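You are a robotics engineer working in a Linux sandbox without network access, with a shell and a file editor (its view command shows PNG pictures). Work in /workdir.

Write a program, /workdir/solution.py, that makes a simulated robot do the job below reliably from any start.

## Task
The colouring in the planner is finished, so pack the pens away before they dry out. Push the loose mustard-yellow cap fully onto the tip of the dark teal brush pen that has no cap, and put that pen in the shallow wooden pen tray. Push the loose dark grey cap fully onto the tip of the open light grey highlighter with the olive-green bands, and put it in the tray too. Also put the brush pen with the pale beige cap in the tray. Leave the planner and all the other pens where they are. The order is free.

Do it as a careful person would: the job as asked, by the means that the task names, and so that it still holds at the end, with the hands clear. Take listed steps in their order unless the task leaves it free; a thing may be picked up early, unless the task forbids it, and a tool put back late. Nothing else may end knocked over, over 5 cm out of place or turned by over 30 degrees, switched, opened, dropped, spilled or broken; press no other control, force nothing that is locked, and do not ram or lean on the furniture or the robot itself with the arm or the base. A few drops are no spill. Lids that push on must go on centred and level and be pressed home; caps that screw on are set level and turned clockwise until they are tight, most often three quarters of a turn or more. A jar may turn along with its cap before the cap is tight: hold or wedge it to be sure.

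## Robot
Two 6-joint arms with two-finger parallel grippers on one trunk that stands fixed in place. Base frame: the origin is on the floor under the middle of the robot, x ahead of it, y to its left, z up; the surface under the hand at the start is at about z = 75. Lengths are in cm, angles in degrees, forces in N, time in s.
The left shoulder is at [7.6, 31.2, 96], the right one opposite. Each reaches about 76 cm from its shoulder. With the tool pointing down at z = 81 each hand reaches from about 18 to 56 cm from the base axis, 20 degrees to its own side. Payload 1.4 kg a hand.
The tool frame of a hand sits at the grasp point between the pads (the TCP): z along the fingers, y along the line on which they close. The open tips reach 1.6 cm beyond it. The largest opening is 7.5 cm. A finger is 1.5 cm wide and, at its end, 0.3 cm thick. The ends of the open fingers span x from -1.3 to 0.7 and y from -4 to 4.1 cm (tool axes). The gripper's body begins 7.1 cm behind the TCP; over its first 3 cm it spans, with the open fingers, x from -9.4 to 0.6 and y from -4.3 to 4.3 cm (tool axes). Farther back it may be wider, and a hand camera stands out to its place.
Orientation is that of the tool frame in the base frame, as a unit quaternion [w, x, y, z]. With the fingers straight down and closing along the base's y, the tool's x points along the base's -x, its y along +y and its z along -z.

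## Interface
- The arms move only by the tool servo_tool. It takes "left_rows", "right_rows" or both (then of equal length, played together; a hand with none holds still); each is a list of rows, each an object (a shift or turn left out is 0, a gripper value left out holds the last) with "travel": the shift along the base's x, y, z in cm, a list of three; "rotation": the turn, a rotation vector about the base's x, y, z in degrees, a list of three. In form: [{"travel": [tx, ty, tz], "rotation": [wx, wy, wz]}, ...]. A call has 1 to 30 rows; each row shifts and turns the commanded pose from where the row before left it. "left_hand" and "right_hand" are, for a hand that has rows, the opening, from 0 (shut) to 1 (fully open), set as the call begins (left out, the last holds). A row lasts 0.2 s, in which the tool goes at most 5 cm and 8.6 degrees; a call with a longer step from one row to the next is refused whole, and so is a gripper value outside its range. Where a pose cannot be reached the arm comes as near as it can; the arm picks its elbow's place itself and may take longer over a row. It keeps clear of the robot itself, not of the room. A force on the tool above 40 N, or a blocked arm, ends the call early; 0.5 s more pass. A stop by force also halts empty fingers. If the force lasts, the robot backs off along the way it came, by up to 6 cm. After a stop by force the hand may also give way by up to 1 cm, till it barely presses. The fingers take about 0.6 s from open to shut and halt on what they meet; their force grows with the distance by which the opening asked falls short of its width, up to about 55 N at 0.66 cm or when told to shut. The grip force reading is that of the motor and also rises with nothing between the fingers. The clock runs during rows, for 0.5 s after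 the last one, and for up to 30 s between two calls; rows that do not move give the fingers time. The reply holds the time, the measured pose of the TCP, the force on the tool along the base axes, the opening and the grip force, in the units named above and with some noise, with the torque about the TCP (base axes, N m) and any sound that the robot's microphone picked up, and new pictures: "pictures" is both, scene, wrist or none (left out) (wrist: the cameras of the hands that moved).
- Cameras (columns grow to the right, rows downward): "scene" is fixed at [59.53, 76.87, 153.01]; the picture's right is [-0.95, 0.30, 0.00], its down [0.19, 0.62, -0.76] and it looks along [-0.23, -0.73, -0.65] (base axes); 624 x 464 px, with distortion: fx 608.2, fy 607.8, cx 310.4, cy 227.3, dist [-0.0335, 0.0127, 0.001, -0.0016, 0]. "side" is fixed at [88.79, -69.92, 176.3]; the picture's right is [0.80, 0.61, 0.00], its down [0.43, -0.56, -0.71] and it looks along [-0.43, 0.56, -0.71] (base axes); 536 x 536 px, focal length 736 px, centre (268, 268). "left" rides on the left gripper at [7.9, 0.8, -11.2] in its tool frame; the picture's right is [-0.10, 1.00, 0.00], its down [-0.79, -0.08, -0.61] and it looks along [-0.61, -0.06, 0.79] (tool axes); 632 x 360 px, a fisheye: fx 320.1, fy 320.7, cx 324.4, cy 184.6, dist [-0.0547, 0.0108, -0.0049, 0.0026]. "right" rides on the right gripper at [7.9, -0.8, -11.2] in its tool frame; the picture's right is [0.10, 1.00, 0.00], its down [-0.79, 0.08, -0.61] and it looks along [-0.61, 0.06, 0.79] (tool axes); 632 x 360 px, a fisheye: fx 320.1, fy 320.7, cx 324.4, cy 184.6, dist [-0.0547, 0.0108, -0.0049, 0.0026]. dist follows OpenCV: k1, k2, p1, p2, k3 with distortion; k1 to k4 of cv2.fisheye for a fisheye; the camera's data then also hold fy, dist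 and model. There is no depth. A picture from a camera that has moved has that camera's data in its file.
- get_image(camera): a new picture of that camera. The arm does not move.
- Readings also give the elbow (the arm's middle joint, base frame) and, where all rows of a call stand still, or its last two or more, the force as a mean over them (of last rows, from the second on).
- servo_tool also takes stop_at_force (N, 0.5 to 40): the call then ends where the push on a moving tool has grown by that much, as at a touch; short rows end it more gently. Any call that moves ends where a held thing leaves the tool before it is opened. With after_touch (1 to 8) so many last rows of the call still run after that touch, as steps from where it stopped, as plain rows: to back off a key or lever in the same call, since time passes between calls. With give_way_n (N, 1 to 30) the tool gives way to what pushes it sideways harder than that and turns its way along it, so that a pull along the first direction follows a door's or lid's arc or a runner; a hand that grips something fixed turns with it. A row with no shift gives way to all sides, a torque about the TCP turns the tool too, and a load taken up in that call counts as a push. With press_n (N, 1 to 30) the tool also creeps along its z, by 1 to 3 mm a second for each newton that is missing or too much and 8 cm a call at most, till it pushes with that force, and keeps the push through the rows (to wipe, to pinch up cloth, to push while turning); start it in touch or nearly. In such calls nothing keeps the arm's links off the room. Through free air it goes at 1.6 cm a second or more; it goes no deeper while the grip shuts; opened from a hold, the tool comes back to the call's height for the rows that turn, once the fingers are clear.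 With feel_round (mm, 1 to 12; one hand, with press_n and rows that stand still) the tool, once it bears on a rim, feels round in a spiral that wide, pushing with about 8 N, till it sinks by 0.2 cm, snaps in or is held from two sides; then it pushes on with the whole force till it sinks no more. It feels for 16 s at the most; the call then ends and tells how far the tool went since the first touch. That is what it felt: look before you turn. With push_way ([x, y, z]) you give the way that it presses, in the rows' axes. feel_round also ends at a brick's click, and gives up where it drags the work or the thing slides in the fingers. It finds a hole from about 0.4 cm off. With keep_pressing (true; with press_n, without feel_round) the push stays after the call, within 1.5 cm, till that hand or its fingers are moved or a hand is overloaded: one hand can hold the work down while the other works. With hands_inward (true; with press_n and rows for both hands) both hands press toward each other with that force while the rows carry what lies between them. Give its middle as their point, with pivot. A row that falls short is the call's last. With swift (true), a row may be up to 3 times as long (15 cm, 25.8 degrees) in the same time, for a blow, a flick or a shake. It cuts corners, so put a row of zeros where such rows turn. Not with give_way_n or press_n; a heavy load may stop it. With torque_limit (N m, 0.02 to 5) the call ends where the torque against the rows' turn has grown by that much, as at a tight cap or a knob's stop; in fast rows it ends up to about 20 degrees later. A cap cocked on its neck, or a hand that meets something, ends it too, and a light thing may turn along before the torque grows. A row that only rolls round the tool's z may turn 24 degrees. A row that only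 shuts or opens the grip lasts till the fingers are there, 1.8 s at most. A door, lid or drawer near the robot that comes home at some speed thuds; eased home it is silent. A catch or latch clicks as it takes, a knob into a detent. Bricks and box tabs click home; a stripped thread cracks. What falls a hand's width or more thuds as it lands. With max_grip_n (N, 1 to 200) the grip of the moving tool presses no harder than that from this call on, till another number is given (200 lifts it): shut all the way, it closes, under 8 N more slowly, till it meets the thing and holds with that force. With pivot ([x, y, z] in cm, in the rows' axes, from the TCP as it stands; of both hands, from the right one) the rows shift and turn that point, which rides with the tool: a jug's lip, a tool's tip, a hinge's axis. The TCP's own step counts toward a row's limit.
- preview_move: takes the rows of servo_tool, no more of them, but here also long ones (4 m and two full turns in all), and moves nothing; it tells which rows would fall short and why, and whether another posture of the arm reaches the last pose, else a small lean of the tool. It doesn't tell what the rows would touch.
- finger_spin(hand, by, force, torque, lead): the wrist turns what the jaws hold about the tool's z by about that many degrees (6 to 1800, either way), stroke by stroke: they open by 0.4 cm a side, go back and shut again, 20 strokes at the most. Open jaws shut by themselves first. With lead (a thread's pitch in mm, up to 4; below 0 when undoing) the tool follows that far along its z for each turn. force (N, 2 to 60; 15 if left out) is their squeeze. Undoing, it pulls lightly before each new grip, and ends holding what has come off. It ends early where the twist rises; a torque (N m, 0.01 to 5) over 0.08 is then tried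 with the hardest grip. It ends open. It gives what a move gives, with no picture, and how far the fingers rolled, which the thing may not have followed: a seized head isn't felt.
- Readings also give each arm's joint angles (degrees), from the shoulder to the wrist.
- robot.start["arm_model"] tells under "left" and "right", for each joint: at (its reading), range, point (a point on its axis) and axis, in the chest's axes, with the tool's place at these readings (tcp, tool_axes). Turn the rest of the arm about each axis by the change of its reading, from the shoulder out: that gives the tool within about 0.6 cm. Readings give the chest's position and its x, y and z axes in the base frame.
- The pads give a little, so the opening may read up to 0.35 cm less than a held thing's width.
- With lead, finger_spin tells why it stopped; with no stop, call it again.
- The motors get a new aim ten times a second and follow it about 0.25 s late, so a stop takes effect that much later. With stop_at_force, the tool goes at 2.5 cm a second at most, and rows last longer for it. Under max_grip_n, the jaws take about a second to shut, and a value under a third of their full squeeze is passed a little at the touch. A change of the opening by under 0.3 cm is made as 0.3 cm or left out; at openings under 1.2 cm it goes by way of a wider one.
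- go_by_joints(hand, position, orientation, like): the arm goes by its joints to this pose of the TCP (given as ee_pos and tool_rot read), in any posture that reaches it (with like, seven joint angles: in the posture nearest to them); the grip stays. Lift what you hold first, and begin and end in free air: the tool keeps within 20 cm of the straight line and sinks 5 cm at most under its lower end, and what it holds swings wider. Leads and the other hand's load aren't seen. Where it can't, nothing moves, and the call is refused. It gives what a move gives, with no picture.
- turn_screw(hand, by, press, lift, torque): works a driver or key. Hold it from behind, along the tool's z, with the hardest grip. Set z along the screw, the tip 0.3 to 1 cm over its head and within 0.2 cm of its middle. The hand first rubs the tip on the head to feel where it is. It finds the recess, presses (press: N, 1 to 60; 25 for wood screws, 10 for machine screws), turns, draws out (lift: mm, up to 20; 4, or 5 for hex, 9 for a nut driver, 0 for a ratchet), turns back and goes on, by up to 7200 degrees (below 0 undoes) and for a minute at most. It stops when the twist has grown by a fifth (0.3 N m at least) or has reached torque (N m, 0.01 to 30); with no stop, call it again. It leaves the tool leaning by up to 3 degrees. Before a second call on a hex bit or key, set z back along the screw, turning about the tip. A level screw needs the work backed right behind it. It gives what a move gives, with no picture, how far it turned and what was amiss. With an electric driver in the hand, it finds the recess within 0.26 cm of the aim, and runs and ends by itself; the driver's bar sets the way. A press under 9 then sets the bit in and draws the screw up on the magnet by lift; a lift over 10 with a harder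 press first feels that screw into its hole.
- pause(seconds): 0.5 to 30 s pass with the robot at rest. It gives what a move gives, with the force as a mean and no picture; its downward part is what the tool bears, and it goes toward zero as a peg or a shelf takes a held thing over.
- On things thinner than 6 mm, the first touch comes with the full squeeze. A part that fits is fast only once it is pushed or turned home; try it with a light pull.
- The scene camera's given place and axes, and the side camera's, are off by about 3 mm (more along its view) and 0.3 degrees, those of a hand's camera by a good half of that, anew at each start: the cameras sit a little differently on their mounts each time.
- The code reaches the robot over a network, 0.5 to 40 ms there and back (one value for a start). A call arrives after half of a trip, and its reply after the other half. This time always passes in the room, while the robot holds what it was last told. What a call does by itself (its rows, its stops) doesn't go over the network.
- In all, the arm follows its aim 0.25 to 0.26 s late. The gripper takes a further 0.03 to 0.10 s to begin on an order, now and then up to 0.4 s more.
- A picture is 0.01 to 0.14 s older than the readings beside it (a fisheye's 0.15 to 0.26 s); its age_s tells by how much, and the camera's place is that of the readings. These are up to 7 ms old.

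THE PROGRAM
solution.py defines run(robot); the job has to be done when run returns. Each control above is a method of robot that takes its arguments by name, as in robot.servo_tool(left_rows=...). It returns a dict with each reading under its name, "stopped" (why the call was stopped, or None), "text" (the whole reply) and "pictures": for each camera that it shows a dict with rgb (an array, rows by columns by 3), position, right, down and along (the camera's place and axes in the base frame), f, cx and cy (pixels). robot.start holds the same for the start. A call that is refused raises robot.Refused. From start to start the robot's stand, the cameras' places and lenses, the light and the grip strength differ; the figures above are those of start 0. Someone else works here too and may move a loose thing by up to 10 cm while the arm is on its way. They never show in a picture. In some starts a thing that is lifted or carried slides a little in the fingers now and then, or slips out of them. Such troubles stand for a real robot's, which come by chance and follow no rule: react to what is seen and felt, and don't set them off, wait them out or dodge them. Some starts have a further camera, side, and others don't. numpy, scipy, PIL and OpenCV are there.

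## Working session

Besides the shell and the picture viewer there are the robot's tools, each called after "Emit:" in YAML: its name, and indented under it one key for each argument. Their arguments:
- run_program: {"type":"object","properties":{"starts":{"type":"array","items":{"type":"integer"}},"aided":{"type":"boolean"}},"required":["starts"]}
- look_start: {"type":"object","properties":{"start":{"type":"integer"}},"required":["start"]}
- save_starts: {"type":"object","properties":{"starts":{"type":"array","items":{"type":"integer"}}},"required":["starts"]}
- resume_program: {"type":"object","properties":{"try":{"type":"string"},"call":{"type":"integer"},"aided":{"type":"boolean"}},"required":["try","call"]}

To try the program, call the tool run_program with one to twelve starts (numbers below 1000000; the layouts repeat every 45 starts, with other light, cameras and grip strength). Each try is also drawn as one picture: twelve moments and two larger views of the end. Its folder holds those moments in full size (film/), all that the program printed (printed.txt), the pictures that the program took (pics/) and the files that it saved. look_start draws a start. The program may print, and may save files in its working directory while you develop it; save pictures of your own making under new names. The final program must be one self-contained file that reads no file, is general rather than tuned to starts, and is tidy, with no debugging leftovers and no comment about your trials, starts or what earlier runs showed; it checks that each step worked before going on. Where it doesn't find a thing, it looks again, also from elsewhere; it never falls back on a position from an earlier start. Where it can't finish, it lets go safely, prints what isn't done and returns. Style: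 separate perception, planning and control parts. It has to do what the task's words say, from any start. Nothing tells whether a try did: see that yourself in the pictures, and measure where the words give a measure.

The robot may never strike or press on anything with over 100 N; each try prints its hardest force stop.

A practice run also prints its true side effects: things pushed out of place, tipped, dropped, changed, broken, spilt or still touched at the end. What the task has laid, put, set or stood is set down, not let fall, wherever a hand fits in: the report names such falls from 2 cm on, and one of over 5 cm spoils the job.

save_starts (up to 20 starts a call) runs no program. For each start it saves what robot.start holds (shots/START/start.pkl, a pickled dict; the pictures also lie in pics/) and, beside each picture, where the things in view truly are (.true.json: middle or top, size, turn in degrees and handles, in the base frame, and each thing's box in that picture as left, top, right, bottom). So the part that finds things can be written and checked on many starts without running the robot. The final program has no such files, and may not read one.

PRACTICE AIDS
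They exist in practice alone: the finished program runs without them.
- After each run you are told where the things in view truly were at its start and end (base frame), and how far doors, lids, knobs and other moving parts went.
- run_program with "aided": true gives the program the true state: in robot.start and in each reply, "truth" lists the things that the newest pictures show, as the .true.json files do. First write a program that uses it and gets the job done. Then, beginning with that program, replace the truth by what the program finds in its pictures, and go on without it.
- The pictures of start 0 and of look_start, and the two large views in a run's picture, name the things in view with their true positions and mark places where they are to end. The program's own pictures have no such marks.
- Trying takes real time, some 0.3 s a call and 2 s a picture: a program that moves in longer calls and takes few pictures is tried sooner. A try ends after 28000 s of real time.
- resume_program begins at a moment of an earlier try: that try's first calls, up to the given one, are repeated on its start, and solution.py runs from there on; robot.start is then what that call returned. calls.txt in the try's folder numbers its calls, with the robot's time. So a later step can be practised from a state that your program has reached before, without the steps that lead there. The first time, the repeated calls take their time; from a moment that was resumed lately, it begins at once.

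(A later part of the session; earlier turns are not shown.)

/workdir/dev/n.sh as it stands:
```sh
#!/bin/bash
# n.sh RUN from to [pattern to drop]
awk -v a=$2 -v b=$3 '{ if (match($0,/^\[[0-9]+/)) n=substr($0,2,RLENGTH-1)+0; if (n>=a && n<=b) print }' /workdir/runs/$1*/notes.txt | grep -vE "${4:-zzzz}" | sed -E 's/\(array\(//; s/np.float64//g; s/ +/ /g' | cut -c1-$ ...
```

Emit:
run_program:
  starts: [10,11,12,13,14,15,16,17,18,19]
  aided: true

```text
start 10: the program ran to its end; ended at 921 s after 392 calls; force stops 0; side effects: none; picture: runs/019_start10/film.png
truly, at the start (base frame, cm): ochre brush pen middle [44.0, 21.0, 75.5], turned -90.0 degrees; pen tray top [28.0, 0.0, 75.5], turned -90.0 degrees; olive highlighter middle [28.8, -23.0, 75.5], turned -90.0 degrees; sand brush pen middle [52.4, 16.0, 75.5], turned -114.0 degrees; brick pen cap middle [35.0, -1.7, 76.1], turned -90.0 degrees; brick brush pen middle [27.5, -1.7, 76.0], turned -90.0 degrees; mist pen cap middle [35.2, 0.3, 76.1], turned -90.0 degrees; mist brush pen middle [27.7, 0.3, 76.0], turned -90.0 degrees; pen tray middle [28.0, 0.0, 75.8], turned -90.0 degrees; cocoa pen cap middle [35.1, 2.4, 76.1], turned -90.0 degrees; cocoa brush pen middle [27.6, 2.4, 76.0], turned -90.0 degrees; sky pen cap middle [35.0, 4.4, 76.1], turned -90.0 degrees; sky brush pen middle [27.5, 4.4, 76.0], turned -90.0 degrees; bookmark ribbon middle [46.9, -8.9, 75.1], its own corners [[50.2, -8.4, 75.6], [50.0, -7.6, 75.6], [43.6, -9.4, 75.0], [43.9, -10.2, 75.0]], 100% lying open; plum pen cap middle [35.2, 6.5, 76.1], turned -90.0 degrees; olive highlighter cap middle [35.0, -30.9, 76.8], turned -90.0 degrees
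truly, at the end (base frame, cm): ochre brush pen middle [28.6, -7.2, 76.1], turned 89.0 degrees; pen tray top [28.0, 0.0, 75.5], turned -90.0 degrees; olive highlighter middle [30.4, 38.1, 75.6], turned -31.0 degrees; sand brush pen middle [27.9, -4.6, 76.0], turned -91.0 degrees; eraser middle [43.0, -52.0, 75.6], turned -70.0 degrees; swatch card middle [46.0, 45.0, 75.0], its own corners [[41.6, 49.7, 75.0], [43.1, 39.3, 75.0], [50.4, 40.3, 75.0], [48.9, 50.7, 75.0]], 100% lying open; olive highlighter cap middle [38.9, -24.7, 75.5], turned 26.0 degrees; rose brush pen middle [56.7, -31.7, 75.5], turned 154.0 degrees; ink pad lid middle [59.9, 45.0, 76.4], turned to -0.0 degrees (shut 0.0, open 175.0); sepia ink pad middle [60.0, 45.0, 75.6], turned -90.0 degrees; misspelt label middle [44.5, -69.0, 75.0], turned -66.0 degrees; moss pen cap middle [35.0, 10.6, 76.1], turned -90.0 degrees; moss brush pen middle [27.5, 10.6, 76.0], turned -90.0 degrees; coral pen cap middle [35.1, 8.5, 76.1], turned -90.0 degrees; coral brush pen middle [27.6, 8.6, 76.0], turned -90.0 degrees; rose pen cap middle [60.1, -24.9, 75.6], turned 154.0 degrees
truly, parts that move: label printer's power key slides from 0 (shut) to 2 (open) mm: -0 at the start, -0 to -0 on the way, -0 at the end; print key slides from 0 (shut) to 2 (open) mm: -0 at the start, -0 to -0 on the way, -0 at the end; binder clip lever turns from 0 (shut) to 67 (open) degrees: 32.9 at the start, 32.9 to 32.9 on the way, 32.9 at the end; ink pad lid turns from 0 (shut) to 175 (open) degrees: -0 at the start, -0 to -0 on the way, -0 at the end; binder clip lever turns from 0 (shut) to 68 (open) degrees: 31.4 at the start, 31.4 to 31.4 on the way, 31.4 at the end; planner cover turns from 0 (shut) to 180 (open) degrees: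 177.9 at the start, 177.9 to 177.9 on the way, 177.9 at the end
Trouble: a move was cut short: stopped in row 11 (right hand): the held thing left the tool; the commanded pose is now the measured one.
Trouble: the grey cap is not found.
Trouble: the grey cap is not found.
Trouble: the grey cap is not found.
Not done: the grey cap is not on its pen; the capped highlighter is not seen in the tray.
[392 t921] end cpu 64

start 11: the program ran to its end; ended at 615 s after 283 calls; force stops 0; side effects: none; picture: runs/019_start11/film.png
truly, at the start (base frame, cm): ochre brush pen middle [49.0, 21.0, 75.5], turned -90.0 degrees; pen tray top [33.0, 0.0, 75.5], turned -90.0 degrees; olive highlighter middle [33.8, -23.0, 75.5], turned -90.0 degrees; sand brush pen middle [57.4, 16.0, 75.5], turned -114.0 degrees; brick brush pen middle [32.5, -1.7, 76.0], turned -90.0 degrees; mist brush pen middle [32.7, 0.3, 76.0], turned -90.0 degrees; pen tray middle [33.0, 0.0, 75.8], turned -90.0 degrees; brick pen cap middle [40.0, -1.7, 76.1], turned -90.0 degrees; cocoa brush pen middle [32.6, 2.4, 76.0], turned -90.0 degrees; mist pen cap middle [40.2, 0.3, 76.1], turned -90.0 degrees; sky brush pen middle [32.5, 4.4, 76.0], turned -90.0 degrees; cocoa pen cap middle [40.1, 2.4, 76.1], turned -90.0 degrees; olive highlighter cap middle [40.0, -30.9, 76.8], turned -90.0 degrees; plum brush pen middle [32.7, 6.5, 76.0], turned -90.0 degrees; sky pen cap middle [40.0, 4.4, 76.1], turned -90.0 degrees; coral brush pen middle [32.6, 8.5, 76.0], turned -90.0 degrees
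truly, at the end (base frame, cm): ochre brush pen middle [33.1, -4.5, 76.1], turned 90.0 degrees; pen tray top [33.0, -0.1, 75.5], turned -90.0 degrees; olive highlighter middle [33.5, -7.3, 76.1], turned -90.0 degrees; sand brush pen middle [32.9, -9.9, 76.0], turned -90.0 degrees; eraser middle [48.0, -52.0, 75.6], turned -70.0 degrees; swatch card middle [51.0, 45.0, 75.0], its own corners [[46.6, 49.7, 75.0], [48.1, 39.3, 75.0], [55.4, 40.3, 75.0], [53.9, 50.7, 75.0]], 100% lying open; moss brush pen middle [32.5, 10.6, 76.0], turned -90.0 degrees; rose brush pen middle [61.7, -31.7, 75.5], turned 154.0 degrees; sand pen cap middle [40.5, -9.9, 76.1], turned -90.0 degrees; moss pen cap middle [40.0, 10.6, 76.1], turned -90.0 degrees; coral brush pen middle [32.6, 8.5, 76.0], turned -90.0 degrees; olive highlighter cap middle [27.9, -7.4, 76.1], turned 90.0 degrees; misspelt label middle [49.5, -69.0, 75.0], turned -66.0 degrees; ink pad lid middle [64.9, 45.0, 76.4], turned to -0.0 degrees (shut 0.0, open 175.0); sepia ink pad middle [65.0, 45.0, 75.6], turned -90.0 degrees; coral pen cap middle [40.1, 8.5, 76.1], turned -90.0 degrees
truly, parts that move: label printer's power key slides from 0 (shut) to 2 (open) mm: -0 at the start, -0 to -0 on the way, -0 at the end; print key slides from 0 (shut) to 2 (open) mm: -0 at the start, -0 to -0 on the way, -0 at the end; binder clip lever turns from 0 (shut) to 67 (open) degrees: 32.9 at the start, 32.9 to 32.9 on the way, 32.9 at the end; ink pad lid turns from 0 (shut) to 175 (open) degrees: -0 at the start, -0 to -0 on the way, -0 at the end; binder clip lever turns from 0 (shut) to 68 (open) degrees: 31.4 at the start, 31.4 to 31.4 on the way, 31.4 at the end; planner cover turns from 0 (shut) to 180 (open) degrees: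 177.9 at the start, 177.9 to 177.9 on the way, 177.9 at the end
All three pens lie capped in the tray.
[283 t615] end cpu 44

start 12: the program ran to its end; ended at 625 s after 287 calls; force stops 0; side effects: none; picture: runs/019_start12/film.png
truly, at the start (base frame, cm): ochre brush pen middle [54.0, 21.0, 75.5], turned -90.0 degrees; pen tray top [38.0, 0.0, 75.5], turned -90.0 degrees; olive highlighter middle [38.8, -23.0, 75.5], turned -90.0 degrees; sand brush pen middle [62.4, 16.0, 75.5], turned -114.0 degrees; brick brush pen middle [37.5, -1.7, 76.0], turned -90.0 degrees; mist brush pen middle [37.7, 0.3, 76.0], turned -90.0 degrees; pen tray middle [38.0, 0.0, 75.8], turned -90.0 degrees; cocoa brush pen middle [37.6, 2.4, 76.0], turned -90.0 degrees; sky brush pen middle [37.5, 4.4, 76.0], turned -90.0 degrees; brick pen cap middle [45.0, -1.7, 76.1], turned -90.0 degrees; mist pen cap middle [45.2, 0.3, 76.1], turned -90.0 degrees; plum brush pen middle [37.7, 6.5, 76.0], turned -90.0 degrees; cocoa pen cap middle [45.1, 2.4, 76.1], turned -90.0 degrees; coral brush pen middle [37.6, 8.5, 76.0], turned -90.0 degrees; sky pen cap middle [45.0, 4.4, 76.1], turned -90.0 degrees; olive highlighter cap middle [45.0, -30.9, 76.8], turned -90.0 degrees
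truly, at the end (base frame, cm): ochre brush pen middle [38.1, -4.8, 76.1], turned 90.0 degrees; pen tray top [38.0, 0.0, 75.5], turned -90.0 degrees; olive highlighter middle [39.3, -7.2, 76.1], turned -90.0 degrees; sand brush pen middle [37.9, -10.2, 76.0], turned -90.0 degrees; eraser middle [53.0, -52.0, 75.6], turned -70.0 degrees; swatch card middle [56.0, 45.0, 75.0], its own corners [[51.6, 49.7, 75.0], [53.1, 39.3, 75.0], [60.4, 40.3, 75.0], [58.9, 50.7, 75.0]], 100% lying open; moss brush pen middle [37.5, 10.6, 76.0], turned -90.0 degrees; coral brush pen middle [37.6, 8.5, 76.0], turned -90.0 degrees; moss pen cap middle [45.0, 10.6, 76.1], turned -90.0 degrees; olive highlighter cap middle [33.7, -7.2, 76.1], turned 90.0 degrees; sand pen cap middle [45.5, -10.3, 76.1], turned -90.0 degrees; plum brush pen middle [37.7, 6.5, 76.0], turned -90.0 degrees; coral pen cap middle [45.1, 8.5, 76.1], turned -90.0 degrees; ochre pen cap middle [30.5, -4.9, 76.1], turned -90.0 degrees; rose brush pen middle [66.7, -31.7, 75.5], turned 154.0 degrees; sky brush pen middle [37.5, 4.4, 76.0], turned -90.0 degrees
truly, parts that move: label printer's power key slides from 0 (shut) to 2 (open) mm: -0 at the start, -0 to -0 on the way, -0 at the end; ink pad lid turns from 0 (shut) to 175 (open) degrees: -0 at the start, -0 to -0 on the way, -0 at the end; binder clip lever turns from 0 (shut) to 67 (open) degrees: 32.9 at the start, 32.9 to 32.9 on the way, 32.9 at the end; planner cover turns from 0 (shut) to 180 (open) degrees: 177.9 at the start, 177.9 to 177.9 on the way, 177.9 at the end
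All three pens lie capped in the tray.
[287 t625] end cpu 42

start 13: the program ran to its end; ended at 668 s after 313 calls; force stops 1, the hardest at 40 N; side effects: none; picture: runs/019_start13/film.png
truly, at the start (base frame, cm): ochre brush pen middle [49.0, 16.0, 75.5], turned -90.0 degrees; pen tray top [33.0, -5.0, 75.5], turned -90.0 degrees; olive highlighter middle [33.8, -28.0, 75.5], turned -90.0 degrees; sand brush pen middle [57.4, 11.0, 75.5], turned -114.0 degrees; brick brush pen middle [32.4, -6.7, 76.0], turned -90.0 degrees; mist brush pen middle [32.6, -4.7, 76.0], turned -90.0 degrees; pen tray middle [33.0, -5.0, 75.8], turned -90.0 degrees; cocoa brush pen middle [32.5, -2.6, 76.0], turned -90.0 degrees; brick pen cap middle [40.0, -6.7, 76.1], turned -90.0 degrees; sky brush pen middle [32.5, -0.6, 76.0], turned -90.0 degrees; mist pen cap middle [40.2, -4.7, 76.1], turned -90.0 degrees; cocoa pen cap middle [40.1, -2.6, 76.1], turned -90.0 degrees; plum brush pen middle [32.7, 1.5, 76.0], turned -90.0 degrees; sky pen cap middle [40.0, -0.6, 76.1], turned -90.0 degrees; coral brush pen middle [32.6, 3.5, 76.0], turned -90.0 degrees; ochre pen cap middle [37.6, 23.0, 75.6], turned -90.0 degrees
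truly, at the end (base frame, cm): ochre brush pen middle [49.0, 16.0, 75.5], turned -90.0 degrees; pen tray top [33.0, -5.0, 75.5], turned -90.0 degrees; olive highlighter middle [32.1, 42.2, 75.6], turned -80.0 degrees; sand brush pen middle [57.4, 11.0, 75.5], turned -114.0 degrees; ochre pen cap middle [37.6, 23.0, 75.6], turned -90.0 degrees; swatch card middle [51.0, 40.0, 75.0], its own corners [[46.6, 44.7, 75.0], [48.1, 34.3, 75.0], [55.4, 35.3, 75.0], [53.9, 45.7, 75.0]], 100% lying open; eraser middle [48.0, -57.0, 75.6], turned -70.0 degrees; olive highlighter cap middle [29.7, -12.0, 76.1], turned -106.0 degrees; rose brush pen middle [61.7, -36.7, 75.5], turned 154.0 degrees; shopping card middle [59.0, 58.0, 75.0], its own corners [[55.8, 63.5, 75.0], [54.9, 53.1, 75.0], [62.2, 52.4, 75.0], [63.2, 62.9, 75.0]], 100% lying open; ink pad lid middle [64.9, 40.0, 76.4], turned to -0.0 degrees (shut 0.0, open 175.0); sepia ink pad middle [65.0, 40.0, 75.6], turned -90.0 degrees; brick brush pen middle [32.4, -6.7, 76.0], turned -90.0 degrees; bookmark ribbon middle [51.9, -13.9, 75.1], its own corners [[55.2, -13.4, 75.6], [55.0, -12.6, 75.6], [48.6, -14.4, 75.0], [48.9, -15.2, 75.0]], 100% lying open; brick pen cap middle [40.0, -6.7, 76.1], turned -90.0 degrees; moss brush pen middle [32.4, 5.6, 76.0], turned -90.0 degrees
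truly, parts that move: binder clip lever turns from 0 (shut) to 67 (open) degrees: 32.9 at the start, 32.9 to 32.9 on the way, 32.9 at the end; ink pad lid turns from 0 (shut) to 175 (open) degrees: -0 at the start, -0 to -0 on the way, -0 at the end
Trouble: a move was cut short: stopped in row 8 (right hand): the held thing left the tool; the commanded pose is now the measured one.
Trouble: a move was cut short: stopped in row 5 (right hand): the force on the tool passed its limit at 40 N (the readings are from after the stop); the commanded pose is now the measured one.
Trouble: the grey cap does not go on.
Trouble: the grey cap does not go on.
Trouble: the right hand has no free way.
Trouble: the right hand has no free way.
Trouble: the right hand has no free way.
Trouble: the right hand has no free way.
Trouble: the right hand has no free way.
Trouble: the right hand has no free way.
Trouble: the right hand has no free way.
Trouble: the right hand has no free way.
Trouble: the right hand has no free way.
Trouble: the right hand has no free way.
Trouble: the right hand has no free way.
Trouble: the right hand has no free way.
Not done: the grey cap is not on its pen; the mustard cap is not on its pen; the capped highlighter is not seen in the tray; the capped brush pen is not seen in the tray; the beige-capped pen is not seen in the tray.
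[313 t668] end cpu 45

start 14: the program ran to its end; ended at 638 s after 290 calls; force stops 0; side effects: none; picture: runs/019_start14/film.png
truly, at the start (base frame, cm): ochre brush pen middle [44.0, 21.0, 75.5], turned -90.0 degrees; pen tray top [28.0, 0.0, 75.5], turned -90.0 degrees; olive highlighter middle [28.8, -23.0, 75.5], turned -90.0 degrees; sand brush pen middle [52.4, 16.0, 75.5], turned -114.0 degrees; olive highlighter cap middle [35.0, -30.9, 76.8], turned -90.0 degrees; bookmark ribbon middle [46.9, -8.9, 75.1], its own corners [[50.2, -8.4, 75.6], [50.0, -7.6, 75.6], [43.6, -9.4, 75.0], [43.9, -10.2, 75.0]], 100% lying open; brick pen cap middle [35.0, -1.7, 76.1], turned -90.0 degrees; mist pen cap middle [35.2, 0.3, 76.1], turned -90.0 degrees; brick brush pen middle [27.5, -1.7, 76.0], turned -90.0 degrees; cocoa pen cap middle [35.1, 2.4, 76.1], turned -90.0 degrees; pen tray middle [28.0, 0.0, 75.8], turned -90.0 degrees; mist brush pen middle [27.7, 0.3, 76.0], turned -90.0 degrees; sky pen cap middle [35.0, 4.4, 76.1], turned -90.0 degrees; cocoa brush pen middle [27.6, 2.4, 76.0], turned -90.0 degrees; sky brush pen middle [27.5, 4.4, 76.0], turned -90.0 degrees; plum pen cap middle [35.2, 6.5, 76.1], turned -90.0 degrees
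truly, at the end (base frame, cm): ochre brush pen middle [28.9, -4.1, 76.1], turned 90.0 degrees; pen tray top [28.0, 0.0, 75.5], turned -90.0 degrees; olive highlighter middle [28.5, -7.7, 76.1], turned -91.0 degrees; sand brush pen middle [27.7, -10.1, 76.0], turned -91.0 degrees; eraser middle [43.0, -52.0, 75.6], turned -70.0 degrees; swatch card middle [46.0, 45.0, 75.0], its own corners [[41.6, 49.7, 75.0], [43.1, 39.3, 75.0], [50.4, 40.3, 75.0], [48.9, 50.7, 75.0]], 100% lying open; rose brush pen middle [56.7, -31.7, 75.5], turned 154.0 degrees; ink pad lid middle [59.9, 45.0, 76.4], turned to -0.0 degrees (shut 0.0, open 175.0); sepia ink pad middle [60.0, 45.0, 75.6], turned -90.0 degrees; misspelt label middle [44.5, -69.0, 75.0], turned -66.0 degrees; moss pen cap middle [35.0, 10.6, 76.1], turned -90.0 degrees; moss brush pen middle [27.5, 10.6, 76.0], turned -90.0 degrees; shopping card middle [54.0, 63.0, 75.0], its own corners [[50.8, 68.5, 75.0], [49.9, 58.1, 75.0], [57.2, 57.4, 75.0], [58.2, 67.9, 75.0]], 100% lying open; sand pen cap middle [35.3, -10.3, 76.1], turned -91.0 degrees; coral pen cap middle [35.1, 8.5, 76.1], turned -90.0 degrees; coral brush pen middle [27.6, 8.5, 76.0], turned -90.0 degrees
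truly, parts that move: label printer's power key slides from 0 (shut) to 2 (open) mm: -0 at the start, -0 to -0 on the way, -0 at the end; print key slides from 0 (shut) to 2 (open) mm: -0 at the start, -0 to -0 on the way, -0 at the end; binder clip lever turns from 0 (shut) to 67 (open) degrees: 32.9 at the start, 32.9 to 32.9 on the way, 32.9 at the end; ink pad lid turns from 0 (shut) to 175 (open) degrees: -0 at the start, -0 to -0 on the way, -0 at the end; binder clip lever turns from 0 (shut) to 68 (open) degrees: 31.4 at the start, 31.4 to 31.4 on the way, 31.4 at the end; planner cover turns from 0 (shut) to 180 (open) degrees: 177.9 at the start, 177.9 to 177.9 on the way, 177.9 at the end
All three pens lie capped in the tray.
[290 t638] end cpu 43

start 15: the program ran to its end; ended at 938 s after 417 calls; force stops 0; side effects: none; picture: runs/019_start15/film.png
truly, at the start (base frame, cm): ochre brush pen middle [49.0, 21.0, 75.5], turned -90.0 degrees; pen tray top [33.0, 0.0, 75.5], turned -90.0 degrees; olive highlighter middle [33.8, -23.0, 75.5], turned -90.0 degrees; sand brush pen middle [57.4, 16.0, 75.5], turned -114.0 degrees; moss brush pen middle [32.5, 10.6, 76.0], turned -90.0 degrees; coral brush pen middle [32.6, 8.5, 76.0], turned -90.0 degrees; plum brush pen middle [32.7, 6.5, 76.0], turned -90.0 degrees; moss pen cap middle [40.0, 10.6, 76.1], turned -90.0 degrees; sky brush pen middle [32.5, 4.4, 76.0], turned -90.0 degrees; coral pen cap middle [40.1, 8.5, 76.1], turned -90.0 degrees; plum pen cap middle [40.2, 6.5, 76.1], turned -90.0 degrees; cocoa brush pen middle [32.6, 2.4, 76.0], turned -90.0 degrees; brick brush pen middle [32.5, -1.7, 76.0], turned -90.0 degrees; sky pen cap middle [40.0, 4.4,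 76.1], turned -90.0 degrees; mist brush pen middle [32.7, 0.3, 76.0], turned -90.0 degrees; cocoa pen cap middle [40.1, 2.4, 76.1], turned -90.0 degrees
truly, at the end (base frame, cm): ochre brush pen middle [33.1, -4.3, 76.0], turned 90.0 degrees; pen tray top [33.0, 0.0, 75.5], turned -90.0 degrees; olive highlighter middle [33.6, -7.3, 76.1], turned -90.0 degrees; sand brush pen middle [32.7, -9.7, 76.0], turned -90.0 degrees; eraser middle [48.0, -52.0, 75.6], turned -70.0 degrees; swatch card middle [51.0, 45.0, 75.0], its own corners [[46.6, 49.7, 75.0], [48.1, 39.3, 75.0], [55.4, 40.3, 75.0], [53.9, 50.7, 75.0]], 100% lying open; rose brush pen middle [61.7, -31.7, 75.5], turned 154.0 degrees; moss brush pen middle [32.4, 10.6, 76.0], turned -90.0 degrees; sand pen cap middle [40.2, -9.8, 76.1], turned -90.0 degrees; moss pen cap middle [40.0, 10.6, 76.1], turned -90.0 degrees; misspelt label middle [49.5, -69.0, 75.0], turned -66.0 degrees; coral brush pen middle [32.5, 8.5, 76.0], turned -90.0 degrees; ink pad lid middle [64.9, 45.0, 76.4], turned to -0.0 degrees (shut 0.0, open 175.0); olive highlighter cap middle [27.9, -7.2, 76.1], turned -90.0 degrees; sepia ink pad middle [65.0, 45.0, 75.6], turned -90.0 degrees; coral pen cap middle [40.1, 8.5, 76.1], turned -90.0 degrees
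truly, parts that move: binder clip lever turns from 0 (shut) to 67 (open) degrees: 32.9 at the start, 32.9 to 32.9 on the way, 32.9 at the end; ink pad lid turns from 0 (shut) to 175 (open) degrees: -0 at the start, -0 to -0 on the way, -0 at the end; binder clip lever turns from 0 (shut) to 68 (open) degrees: 31.4 at the start, 31.4 to 31.4 on the way, 31.4 at the end; label printer's power key slides from 0 (shut) to 2 (open) mm: -0 at the start, -0 to -0 on the way, -0 at the end; planner cover turns from 0 (shut) to 180 (open) degrees: 177.9 at the start, 177.9 to 177.9 on the way, 177.9 at the end
Trouble: a move was cut short: stopped in row 11 (right hand): the held thing left the tool; the commanded pose is now the measured one.
Trouble: the mustard cap is not found.
Trouble: the mustard cap is not found.
All three pens lie capped in the tray.
[417 t938] end cpu 61

start 16: the program ran to its end; ended at 630 s after 291 calls; force stops 0; side effects: none; picture: runs/019_start16/film.png
truly, at the start (base frame, cm): ochre brush pen middle [54.0, 21.0, 75.5], turned -90.0 degrees; pen tray top [38.0, 0.0, 75.5], turned -90.0 degrees; olive highlighter middle [38.8, -23.0, 75.5], turned -90.0 degrees; sand brush pen middle [62.4, 16.0, 75.5], turned -114.0 degrees; brick brush pen middle [37.5, -1.7, 76.0], turned -90.0 degrees; mist brush pen middle [37.7, 0.3, 76.0], turned -90.0 degrees; cocoa brush pen middle [37.6, 2.4, 76.0], turned -90.0 degrees; pen tray middle [38.0, 0.0, 75.8], turned -90.0 degrees; sky brush pen middle [37.5, 4.4, 76.0], turned -90.0 degrees; plum brush pen middle [37.7, 6.5, 76.0], turned -90.0 degrees; brick pen cap middle [45.0, -1.7, 76.1], turned -90.0 degrees; coral brush pen middle [37.6, 8.5, 76.0], turned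 -90.0 degrees; mist pen cap middle [45.2, 0.3, 76.1], turned -90.0 degrees; moss brush pen middle [37.5, 10.6, 76.0], turned -90.0 degrees; cocoa pen cap middle [45.1, 2.4, 76.1], turned -90.0 degrees; sky pen cap middle [45.0, 4.4, 76.1], turned -90.0 degrees
truly, at the end (base frame, cm): ochre brush pen middle [38.1, -4.6, 76.1], turned 91.0 degrees; pen tray top [38.0, -0.1, 75.5], turned -90.0 degrees; olive highlighter middle [38.6, -7.2, 76.1], turned -90.0 degrees; sand brush pen middle [38.0, -10.2, 76.0], turned -90.0 degrees; eraser middle [53.0, -52.0, 75.6], turned -70.0 degrees; swatch card middle [56.0, 45.0, 75.0], its own corners [[51.6, 49.7, 75.0], [53.1, 39.3, 75.0], [60.4, 40.3, 75.0], [58.9, 50.7, 75.0]], 100% lying open; moss brush pen middle [37.5, 10.6, 76.0], turned -90.0 degrees; coral brush pen middle [37.6, 8.5, 76.0], turned -90.0 degrees; moss pen cap middle [45.0, 10.6, 76.1], turned -90.0 degrees; olive highlighter cap middle [33.0, -7.2, 76.1], turned -90.0 degrees; sand pen cap middle [45.5, -10.2, 76.1], turned -90.0 degrees; plum brush pen middle [37.7, 6.5, 76.0], turned -90.0 degrees; coral pen cap middle [45.1, 8.5, 76.1], turned -90.0 degrees; rose brush pen middle [66.7, -31.7, 75.5], turned 154.0 degrees; ochre pen cap middle [30.6, -4.7, 76.2], turned -90.0 degrees; sky brush pen middle [37.5, 4.4, 76.0], turned -90.0 degrees
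truly, parts that move: label printer's power key slides from 0 (shut) to 2 (open) mm: -0 at the start, -0 to -0 on the way, -0 at the end; binder clip lever turns from 0 (shut) to 67 (open) degrees: 32.9 at the start, 32.9 to 32.9 on the way, 32.9 at the end; ink pad lid turns from 0 (shut) to 175 (open) degrees: -0 at the start, -0 to -0 on the way, -0 at the end; planner cover turns from 0 (shut) to 180 (open) degrees: 177.9 at the start, 177.9 to 177.9 on the way, 177.9 at the end
All three pens lie capped in the tray.
[291 t630] end cpu 42

start 17: the program ran to its end; ended at 725 s after 333 calls; force stops 0; side effects: none; picture: runs/019_start17/film.png
truly, at the start (base frame, cm): ochre brush pen middle [49.0, 16.0, 75.5], turned -90.0 degrees; pen tray top [33.0, -5.0, 75.5], turned -90.0 degrees; olive highlighter middle [33.8, -28.0, 75.5], turned -90.0 degrees; sand brush pen middle [57.4, 11.0, 75.5], turned -114.0 degrees; brick brush pen middle [32.4, -6.7, 76.0], turned -90.0 degrees; brick pen cap middle [40.0, -6.7, 76.1], turned -90.0 degrees; olive highlighter cap middle [40.0, -35.9, 76.8], turned -90.0 degrees; mist brush pen middle [32.6, -4.7, 76.0], turned -90.0 degrees; pen tray middle [33.0, -5.0, 75.8], turned -90.0 degrees; mist pen cap middle [40.2, -4.7, 76.1], turned -90.0 degrees; cocoa brush pen middle [32.5, -2.6, 76.0], turned -90.0 degrees; cocoa pen cap middle [40.1, -2.6, 76.1], turned -90.0 degrees; sky brush pen middle [32.5, -0.6, 76.0], turned -90.0 degrees; bookmark ribbon middle [51.9, -13.9, 75.1], its own corners [[55.2, -13.4, 75.6], [55.0, -12.6, 75.6], [48.6, -14.4, 75.0], [48.9, -15.2, 75.0]], 100% lying open; sky pen cap middle [40.0, -0.6, 76.1], turned -90.0 degrees; plum brush pen middle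 [32.7, 1.5, 76.0], turned -90.0 degrees
truly, at the end (base frame, cm): ochre brush pen middle [33.2, -14.6, 76.1], turned 90.0 degrees; pen tray top [33.0, -5.0, 75.5], turned -90.0 degrees; olive highlighter middle [33.4, -12.0, 76.1], turned -90.0 degrees; sand brush pen middle [32.9, -9.4, 76.0], turned -90.0 degrees; swatch card middle [51.0, 40.0, 75.0], its own corners [[46.6, 44.7, 75.0], [48.1, 34.3, 75.0], [55.4, 35.3, 75.0], [53.9, 45.7, 75.0]], 100% lying open; eraser middle [48.0, -57.0, 75.6], turned -70.0 degrees; ochre pen cap middle [25.6, -14.6, 76.1], turned -91.0 degrees; olive highlighter cap middle [27.8, -12.1, 76.1], turned 90.0 degrees; rose brush pen middle [61.7, -36.7, 75.5], turned 154.0 degrees; shopping card middle [59.0, 58.0, 75.0], its own corners [[55.8, 63.5, 75.0], [54.9, 53.1, 75.0], [62.2, 52.4, 75.0], [63.2, 62.9, 75.0]], 100% lying open; sand pen cap middle [40.5, -9.4, 76.1], turned -90.0 degrees; ink pad lid middle [64.9, 40.0, 76.4], turned to -0.0 degrees (shut 0.0, open 175.0); sepia ink pad middle [65.0, 40.0, 75.6], turned -90.0 degrees; brick brush pen middle [32.4, -6.7, 76.0], turned -90.0 degrees; bookmark ribbon middle [51.9, -13.9, 75.1], its own corners [[55.2, -13.4, 75.6], [55.0, -12.6, 75.6], [48.6, -14.4, 75.0], [48.9, -15.2, 75.0]], 100% lying open; rose pen cap middle [65.1, -29.9, 75.6], turned 154.0 degrees
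truly, parts that move: binder clip lever turns from 0 (shut) to 67 (open) degrees: 32.9 at the start, 32.9 to 32.9 on the way, 32.9 at the end; ink pad lid turns from 0 (shut) to 175 (open) degrees: -0 at the start, -0 to -0 on the way, -0 at the end; planner cover turns from 0 (shut) to 180 (open) degrees: 177.9 at the start, 177.9 to 177.9 on the way, 177.9 at the end
Trouble: a move was cut short: out of reach.
Trouble: the left hand has no free way.
Trouble: the left hand has no free way.
All three pens lie capped in the tray.
[333 t724] end cpu 57

start 18: the program ran to its end; ended at 618 s after 281 calls; force stops 0; side effects: none; picture: runs/019_start18/film.png
truly, at the start (base frame, cm): ochre brush pen middle [44.0, 21.0, 75.5], turned -90.0 degrees; pen tray top [28.0, 0.0, 75.5], turned -90.0 degrees; olive highlighter middle [28.8, -23.0, 75.5], turned -90.0 degrees; sand brush pen middle [52.4, 16.0, 75.5], turned -114.0 degrees; ochre pen cap middle [32.6, 28.0, 75.6], turned -90.0 degrees; moss pen cap middle [35.0, 10.6, 76.1], turned -90.0 degrees; brick brush pen middle [27.5, -1.7, 76.0], turned -90.0 degrees; coral pen cap middle [35.1, 8.5, 76.1], turned -90.0 degrees; mist brush pen middle [27.7, 0.3, 76.0], turned -90.0 degrees; moss brush pen middle [27.5, 10.6, 76.0], turned -90.0 degrees; pen tray middle [28.0, 0.0, 75.8], turned -90.0 degrees; cocoa brush pen middle [27.6, 2.4, 76.0], turned -90.0 degrees; plum pen cap middle [35.2, 6.5, 76.1], turned -90.0 degrees; brick pen cap middle [35.0, -1.7, 76.1], turned -90.0 degrees; coral brush pen middle [27.6, 8.5, 76.0], turned -90.0 degrees; mist pen cap middle [35.2, 0.3, 76.1], turned -90.0 degrees
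truly, at the end (base frame, cm): ochre brush pen middle [28.9, -9.7, 76.1], turned 90.0 degrees; pen tray top [28.0, 0.0, 75.5], turned -90.0 degrees; olive highlighter middle [28.6, -7.0, 76.1], turned -90.0 degrees; sand brush pen middle [27.9, -4.6, 76.0], turned -91.0 degrees; eraser middle [43.0, -52.0, 75.6], turned -70.0 degrees; swatch card middle [46.0, 45.0, 75.0], its own corners [[41.6, 49.7, 75.0], [43.1, 39.3, 75.0], [50.4, 40.3, 75.0], [48.9, 50.7, 75.0]], 100% lying open; rose brush pen middle [56.7, -31.7, 75.5], turned 154.0 degrees; ink pad lid middle [59.9, 45.0, 76.4], turned to -0.0 degrees (shut 0.0, open 175.0); sepia ink pad middle [60.0, 45.0, 75.6], turned -90.0 degrees; misspelt label middle [44.5, -69.0, 75.0], turned -66.0 degrees; moss pen cap middle [35.0, 10.6, 76.1], turned -90.0 degrees; shopping card middle [54.0, 63.0, 75.0], its own corners [[50.8, 68.5, 75.0], [49.9, 58.1, 75.0], [57.2, 57.4, 75.0], [58.2, 67.9, 75.0]], 100% lying open; moss brush pen middle [27.5, 10.6, 76.0], turned -90.0 degrees; coral pen cap middle [35.1, 8.6, 76.1], turned -90.0 degrees; coral brush pen middle [27.6, 8.6, 76.0], turned -90.0 degrees; ochre pen cap middle [21.3, -9.6, 76.1], turned -91.0 degrees
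truly, parts that move: binder clip lever turns from 0 (shut) to 67 (open) degrees: 32.9 at the start, 32.9 to 32.9 on the way, 32.9 at the end; ink pad lid turns from 0 (shut) to 175 (open) degrees: -0 at the start, -0 to -0 on the way, -0 at the end; label printer's power key slides from 0 (shut) to 2 (open) mm: -0 at the start, -0 to -0 on the way, -0 at the end; binder clip lever turns from 0 (shut) to 68 (open) degrees: 31.4 at the start, 31.4 to 31.4 on the way, 31.4 at the end; planner cover turns from 0 (shut) to 180 (open) degrees: 177.9 at the start, 177.9 to 177.9 on the way, 177.9 at the end
All three pens lie capped in the tray.
[281 t618] end cpu 41

start 19: the program ran to its end; ended at 631 s after 295 calls; force stops 0; side effects: none; picture: runs/019_start19/film.png
truly, at the start (base frame, cm): ochre brush pen middle [49.0, 21.0, 75.5], turned -90.0 degrees; pen tray top [33.0, 0.0, 75.5], turned -90.0 degrees; olive highlighter middle [33.8, -23.0, 75.5], turned -90.0 degrees; sand brush pen middle [57.4, 16.0, 75.5], turned -114.0 degrees; ochre pen cap middle [37.6, 28.0, 75.6], turned -90.0 degrees; brick brush pen middle [32.5, -1.7, 76.0], turned -90.0 degrees; mist brush pen middle [32.7, 0.3, 76.0], turned -90.0 degrees; pen tray middle [33.0, 0.0, 75.8], turned -90.0 degrees; brick pen cap middle [40.0, -1.7, 76.1], turned -90.0 degrees; moss pen cap middle [40.0, 10.6, 76.1], turned -90.0 degrees; cocoa brush pen middle [32.6, 2.4, 76.0], turned -90.0 degrees; moss brush pen middle [32.5, 10.6, 76.0], turned -90.0 degrees; mist pen cap middle [40.2, 0.3, 76.1], turned -90.0 degrees; coral pen cap middle [40.1, 8.5, 76.1], turned -90.0 degrees; coral brush pen middle [32.6, 8.5, 76.0], turned -90.0 degrees; sky brush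 pen middle [32.5, 4.4, 76.0], turned -90.0 degrees
truly, at the end (base frame, cm): ochre brush pen middle [33.9, -4.8, 76.1], turned 90.0 degrees; pen tray top [33.0, -0.1, 75.5], turned -90.0 degrees; olive highlighter middle [33.5, -7.2, 76.1], turned -90.0 degrees; sand brush pen middle [32.9, -10.0, 76.0], turned -90.0 degrees; eraser middle [48.0, -52.0, 75.6], turned -70.0 degrees; swatch card middle [51.0, 45.0, 75.0], its own corners [[46.6, 49.7, 75.0], [48.1, 39.3, 75.0], [55.4, 40.3, 75.0], [53.9, 50.7, 75.0]], 100% lying open; moss brush pen middle [32.5, 10.5, 76.0], turned -90.0 degrees; rose brush pen middle [61.7, -31.7, 75.5], turned 154.0 degrees; moss pen cap middle [40.0, 10.5, 76.1], turned -90.0 degrees; sand pen cap middle [40.5, -9.9, 76.1], turned -90.0 degrees; ink pad lid middle [64.9, 45.0, 76.4], turned to -0.0 degrees (shut 0.0, open 175.0); misspelt label middle [49.5, -69.0, 75.0], turned -66.0 degrees; coral brush pen middle [32.6, 8.5, 76.0], turned -90.0 degrees; sepia ink pad middle [65.0, 45.0, 75.6], turned -90.0 degrees; coral pen cap middle [40.1, 8.5, 76.1], turned -90.0 degrees; olive highlighter cap middle [27.9, -7.1, 76.1], turned -90.0 degrees
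truly, parts that move: binder clip lever turns from 0 (shut) to 67 (open) degrees: 32.9 at the start, 32.9 to 32.9 on the way, 32.9 at the end; ink pad lid turns from 0 (shut) to 175 (open) degrees: -0 at the start, -0 to -0 on the way, -0 at the end; binder clip lever turns from 0 (shut) to 68 (open) degrees: 31.4 at the start, 31.4 to 31.4 on the way, 31.4 at the end; planner cover turns from 0 (shut) to 180 (open) degrees: 177.9 at the start, 177.9 to 177.9 on the way, 177.9 at the end
All three pens lie capped in the tray.
[295 t631] end cpu 45
```

```bash
cd /workdir; cp -r src old/src_019; W=170 dev/n.sh 019_start10 50 190 'glide|load|  to ' | head -50; echo; W=170 dev/n.sh 019_start13 50 313 'glide|load| to |face|press|beige-|open brush|mustard' | uniq -f2 | head -90
```

```text
[50 t126] spot open highlighter mid [ 30.08 -21.98 75.55] hd -140.2 rise 0.0 sure 1.00 moved [ 0.08 0.02 -0. ] T [ 29.8, -22. , 75.5]), -51.0, 90)
[50 t126] TAKE grey cap right back 2.9 way [0.64 0. 0.77]
[52 t131] spot grey cap mid [ 35.37 -31.03 76.79] hd 0.0 rise -90.0 sure 0.78 moved [ 0.12 -0.1 -0. ] T [ 35. , -30.9, 76.8]), -90.0, 0)
[54 t134] spot grey cap mid [ 35.38 -31.03 76.79] hd 0.0 rise -90.0 sure 0.75 moved [ 0.01 0.01 -0.01] T [ 35. , -30.9, 76.8]), -90.0, 0)
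[59 t142] width 0.99
[59 t142] TAKE open highlighter left back 4.3 way [0.98 0. 0.21]
[63 t155] spot open highlighter mid [ 30.04 -22.18 75.55] hd -140.0 rise 0.0 sure 0.61 moved [-0.04 -0.2 -0. ] T [ 29.8, -22. , 75.5]), -51.0, 90)
[65 t158] spot open highlighter mid [ 30.05 -22.19 75.55] hd -140.1 rise 0.0 sure 0.94 moved [ 0. -0.01 -0. ] T [ 29.8, -22. , 75.5]), -51.0, 90)
[71 t170] width 0.95
[71 t170] MEET left [31. 24. 82.] -75.0 0.26 [-20. -60.]
[73 t182] MSG stopped in row 11 (right hand): the held thing left the tool; the commanded pose is now the measured one None ['stopped in row 11 (right hand): the held thi
[73 t182] TROUBLE a move was cut short: stopped in row 11 (right hand): the held thing left the tool; the commanded pose is now the measured one
[89 t221] survey Tray(middle=array([28., -0.]), heading=(0.4948499022628254), edge=(-2.300000000000035)) 
 beige-capped pen mid [52.72 15.95 75.5 ] hd -23.7 rise 0.0 
 open brush pen mid [ 57.07 -31.43 75.5 ] hd 63.3 rise 0.0 
 mustard cap mid [32.36 27.97 75.61] hd 5.9 rise -0.0
[89 t221] PUT left open highlighter mid [30. 38. 75.55] hd -120.0 rise 0.0
[102 t250] spot open highlighter mid [30.11 37.97 75.55] hd -120.2 rise 0.0 sure 1.00 moved [ 0.11 -0.03 -0. ] T [30.4, 38.1, 75.6]), -31.0, 90)
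[131 t319] survey Tray(middle=array([27.91, 0. ]), heading=(0.16529777309015037), edge=(-2.300000000000035)) 
 open highlighter mid [30.07 38.04 75.55] hd -120.3 rise 0.0 
 mustard cap mid [32.41 27.88 75.61] hd 0.8 rise 0.0 
 beige-capped pen mid [53.09 15.97 75.5 ] hd -23.2 rise 0.0 
 open brush pen mid [ 56.09 -33.55 75.5 ] hd -116.0 rise -0.0
[131 t319] TROUBLE the grey cap is not found
[163 t401] survey Tray(middle=array([27.98, -0.08]), heading=(0.46893405385197207), edge=(-2.300000000000035)) 
 beige-capped pen mid [53.12 15.84 75.5 ] hd -23.5 rise -0.0 
 open highlighter mid [30.17 38.19 75.55] hd -120.9 rise 0.0 
 mustard cap mid [32.39 27.96 75.61] hd 0.4 rise 0.0 
 open brush pen mid [ 56.67 -32.44 75.5 ] hd -116.3 rise -0.0
[163 t401] TROUBLE the grey cap is not found

[51 t128] spot open highlighter mid [ 32.12 -11.89 76.05] hd -160.0 rise 0.0 sure 1.00 moved [ 0.12 0.11 -0. ] T [ 32. , -11.8, 76.1]), -70.0, 90)
[51 t128] TAKE grey cap right back 2.9 way [0.64 0. 0.77]
[53 t134] spot grey cap mid [ 40.26 -35.77 76.81] hd 0.0 rise -90.0 sure 0.76 moved [0.26 0.47 0. ] T [ 40. , -35.9, 76.8]), -90.0, 0)
[56 t138] spot grey cap mid [ 40.3 -35.65 76.82] hd 0.0 rise -90.0 sure 0.75 moved [0.04 0.12 0.01] T [ 40. , -35.9, 76.8]), -90.0, 0)
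[63 t151] width 0.99
[63 t151] TAKE open highlighter left back 4.3 way [1. 0. 0.]
[66 t162] spot open highlighter mid [ 32.02 -11.94 76.05] hd -160.0 rise -0.0 sure 1.00 moved [-0.1 -0.05 0. ] T [ 32. , -11.8, 76.1]), -70.0, 90)
[69 t167] spot open highlighter mid [ 32.08 -11.94 76.05] hd -160.0 rise -0.0 sure 0.98 moved [ 0.07 -0. 0. ] T [ 32. , -11.8, 76.1]), -70.0, 90)
[74 t176] width 0.98
[74 t176] MEET left [34. 18. 82.] -75.0 0.26 [-30. -60.]
[76 t186] MSG stopped in row 8 (right hand): the held thing left the tool; the commanded pose is now the measured one None ['stopped in row 8 (right hand): the held thing
[76 t186] TROUBLE a move was cut short: stopped in row 8 (right hand): the held thing left the tool; the commanded pose is now the measured one
[92 t225] survey Tray(middle=array([32.95, -5.08]), heading=(-0.10397660439764222), edge=(-2.300000000000035)) 
 grey cap mid [ 35.86 -36.36 75.55] hd -26.3 rise 0.0 
[92 t225] TAKE grey cap right back 1.8 way [-1. -0. -0.]
[94 t233] spot grey cap mid [ 36. -36.44 75.55] hd -26.0 rise -0.0 sure 1.00 moved [ 0.14 -0.08 -0. ] T [ 35.8, -36.2, 75.5]), 62.0, 91)
[96 t236] spot grey cap mid [ 36.04 -36.34 75.55] hd -25.8 rise -0.0 sure 1.00 moved [ 0.04 0.11 -0. ] T [ 35.8, -36.2, 75.5]), 62.0, 91)
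[102 t246] width 1.17
[102 t246] PUT right grey cap mid [ 36. -36. 75.55] hd 80.0 rise 0.0
[110 t261] MSG stopped in row 5 (right hand): the force on the tool passed its limit at 40 N (the readings are from after the stop); the commanded pose is now the measure
[110 t261] TROUBLE a move was cut short: stopped in row 5 (right hand): the force on the tool passed its limit at 40 N (the readings are from after the stop); the command
[111 t264] survey Tray(middle=array([32.95, -5.08]), heading=(-0.10397660439764222), edge=(-2.300000000000035)) 
[111 t264] PUT right grey cap mid [ 36. -36. 75.55] hd -20.0 rise 0.0
[121 t283] spot grey cap mid [ 35.83 -35.83 75.55] hd -19.5 rise -0.0 sure 1.00 moved [-0.17 0.17 -0. ] T [ 35.7, -35.7, 75.5]), 70.0, 91)
[121 t283] TAKE grey cap right back 1.8 way [-0.98 -0. 0.21]
[123 t287] spot grey cap mid [ 35.94 -35.74 75.55] hd -18.8 rise -0.0 sure 1.00 moved [ 0.1 0.09 -0. ] T [ 35.7, -35.7, 75.5]), 70.0, 91)
[125 t290] spot grey cap mid [ 35.92 -35.82 75.55] hd -18.5 rise -0.0 sure 1.00 moved [-0.01 -0.08 -0. ] T [ 35.7, -35.7, 75.5]), 70.0, 91)
[130 t299] width 1.13
[130 t299] PUT right grey cap mid [ 38. -34. 75.55] hd -100.0 rise 0.0
[141 t320] spot grey cap mid [ 38.12 -34.21 75.55] hd -98.3 rise -0.0 sure 1.00 moved [ 0.12 -0.21 -0. ] T [ 38. , -33.8, 75.5]), -10.0, 91)
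[141 t320] TAKE grey cap right back 2.8 way [0.98 0. 0.21]
[144 t328] spot grey cap mid [ 38.09 -33.93 75.55] hd -99.8 rise -0.0 sure 0.86 moved [-0.03 0.28 -0. ] T [ 38. , -33.8, 75.5]), -10.0, 91)
[146 t331] spot grey cap mid [ 38.08 -34.02 75.55] hd -98.3 rise -0.0 sure 0.86 moved [-0.02 -0.09 0. ] T [ 38. , -33.8, 75.5]), -10.0, 91)
[152 t342] width 1.13
[153 t348] MEET left [ 31. -12. 82.] 150.0 0.0 [60. 0.]
[158 t368] SIGHT False gap 2.62 miss 0.28 skew 1.2
[161 t372] SIGHT True gap 1.49 miss 0.10 skew 0.6
[164 t377] SIGHT True gap 0.65 miss 0.09 skew 0.3
[170 t386] SIGHT True gap -0.08 miss 0.00 skew 2.4
[170 t386] THREADED False gap -0.08 miss 0.00 skew 2.4
[173 t391] SIGHT True gap 1.44 miss 0.01 skew 0.3
[175 t394] SIGHT True gap 0.72 miss 0.02 skew 0.3
[180 t402] SIGHT True gap -0.13 miss 0.09 skew 1.6
[180 t402] THREADED False gap -0.13 miss 0.09 skew 1.6
[183 t406] SIGHT True gap 1.35 miss 0.11 skew 0.1
[185 t409] SIGHT True gap 0.56 miss 0.07 skew 0.1
[192 t420] SIGHT True gap -0.19 miss 0.11 skew 1.7
[192 t420] THREADED False gap -0.19 miss 0.11 skew 1.7
[195 t425] SIGHT True gap 1.62 miss 0.11 skew 0.3
[197 t428] SIGHT True gap 0.57 miss 0.06 skew 0.3
[202 t436] SIGHT True gap -0.11 miss 0.05 skew 2.1
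[202 t436] THREADED False gap -0.11 miss 0.05 skew 2.1
[203 t438] TROUBLE the grey cap does not go on
[205 t442] survey Tray(middle=array([32.95, -5.08]), heading=(-0.10397660439764222), edge=(-2.300000000000035)) 
[207 t450] PUT left open highlighter mid [44. 26. 75.55] hd 120.0 rise 0.0
[218 t474] spot open highlighter mid [44.15 25.91 75.55] hd 120.2 rise -0.0 sure 0.82 moved [ 0.15 -0.09 -0. ] T [44.1, 26.1, 75.5]), -150.0, 90)
[218 t474] TAKE open highlighter left back 4.2 way [ 0.91 0. -0.41]
[220 t478] spot open highlighter mid [44.19 25.98 75.55] hd 120.2 rise -0.0 sure 0.93 moved [0.04 0.07 0. ] T [44.1, 26.1, 75.5]), -150.0, 90)
[222 t480] spot open highlighter mid [44.18 25.86 75.55] hd 120.1 rise -0.0 sure 0.41 moved [-0.02 -0.12 -0. ] T [44.1, 26.1, 75.5]), -150.0, 90)
[228 t491] width 0.96
[228 t491] MEET left [ 34. -15. 82.] 135.0 0.26 [60. 20.]
[232 t508] SIGHT True gap 2.25 miss 0.87 skew 1.0
[235 t513] SIGHT True gap 1.08 miss 0.09 skew 1.1
[239 t519] SIGHT True gap 0.74 miss 0.09 skew 0.5
[244 t527] SIGHT True gap -0.14 miss 0.10 skew 2.3
[244 t527] THREADED False gap -0.14 miss 0.10 skew 2.3
[248 t533] SIGHT True gap 1.40 miss 0.13 skew 1.0
[250 t536] SIGHT True gap 0.59 miss 0.13 skew 0.4
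[257 t548] SIGHT True gap -0.12 miss 0.27 skew 1.8
[257 t548] THREADED False gap -0.12 miss 0.27 skew 1.8
[260 t552] SIGHT True gap 1.49 miss 0.03 skew 0.3
[262 t555] SIGHT True gap 0.75 miss 0.04 skew 0.4
[267 t563] SIGHT True gap -0.03 miss 0.20 skew 1.9
[267 t563] THREADED False gap -0.03 miss 0.20 skew 1.9
[270 t568] SIGHT True gap 1.28 miss 0.13 skew 0.3
[273 t572] SIGHT True gap 0.59 miss 0.03 skew 0.2
[278 t580] SIGHT True gap -0.15 miss 0.40 skew 1.7
[278 t580] THREADED False gap -0.15 miss 0.40 skew 1.7
[279 t582] TROUBLE the grey cap does not go on
[282 t588] survey Tray(middle=array([32.95, -5.08]), heading=(-0.10397660439764222), edge=(-2.300000000000035)) 
[282 t588] PUT left open highlighter mid [50. 24. 75.55] hd 160.0 rise 0.0
[282 t588] TROUBLE the right hand has no free way
[282 t588] survey Tray(middle=array([32.95, -5.08]), heading=(-0.10397660439764222), edge=(-2.300000000000035)) 
[282 t588] PUT left open highlighter mid [50. 24. 75.55] hd -160.0 rise 0.0
[282 t588] TROUBLE the right hand has no free way
[282 t588] survey Tray(middle=array([32.95, -5.08]), heading=(-0.10397660439764222), edge=(-2.300000000000035)) 
[282 t588] PUT left open highlighter mid [48. 26. 75.55] hd 160.0 rise 0.0
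[282 t588] TROUBLE the right hand has no free way
[282 t588] survey Tray(middle=array([32.95, -5.08]), heading=(-0.10397660439764222), edge=(-2.300000000000035)) 
[282 t588] PUT left open highlighter mid [50. 24. 75.55] hd -140.0 rise 0.0
```

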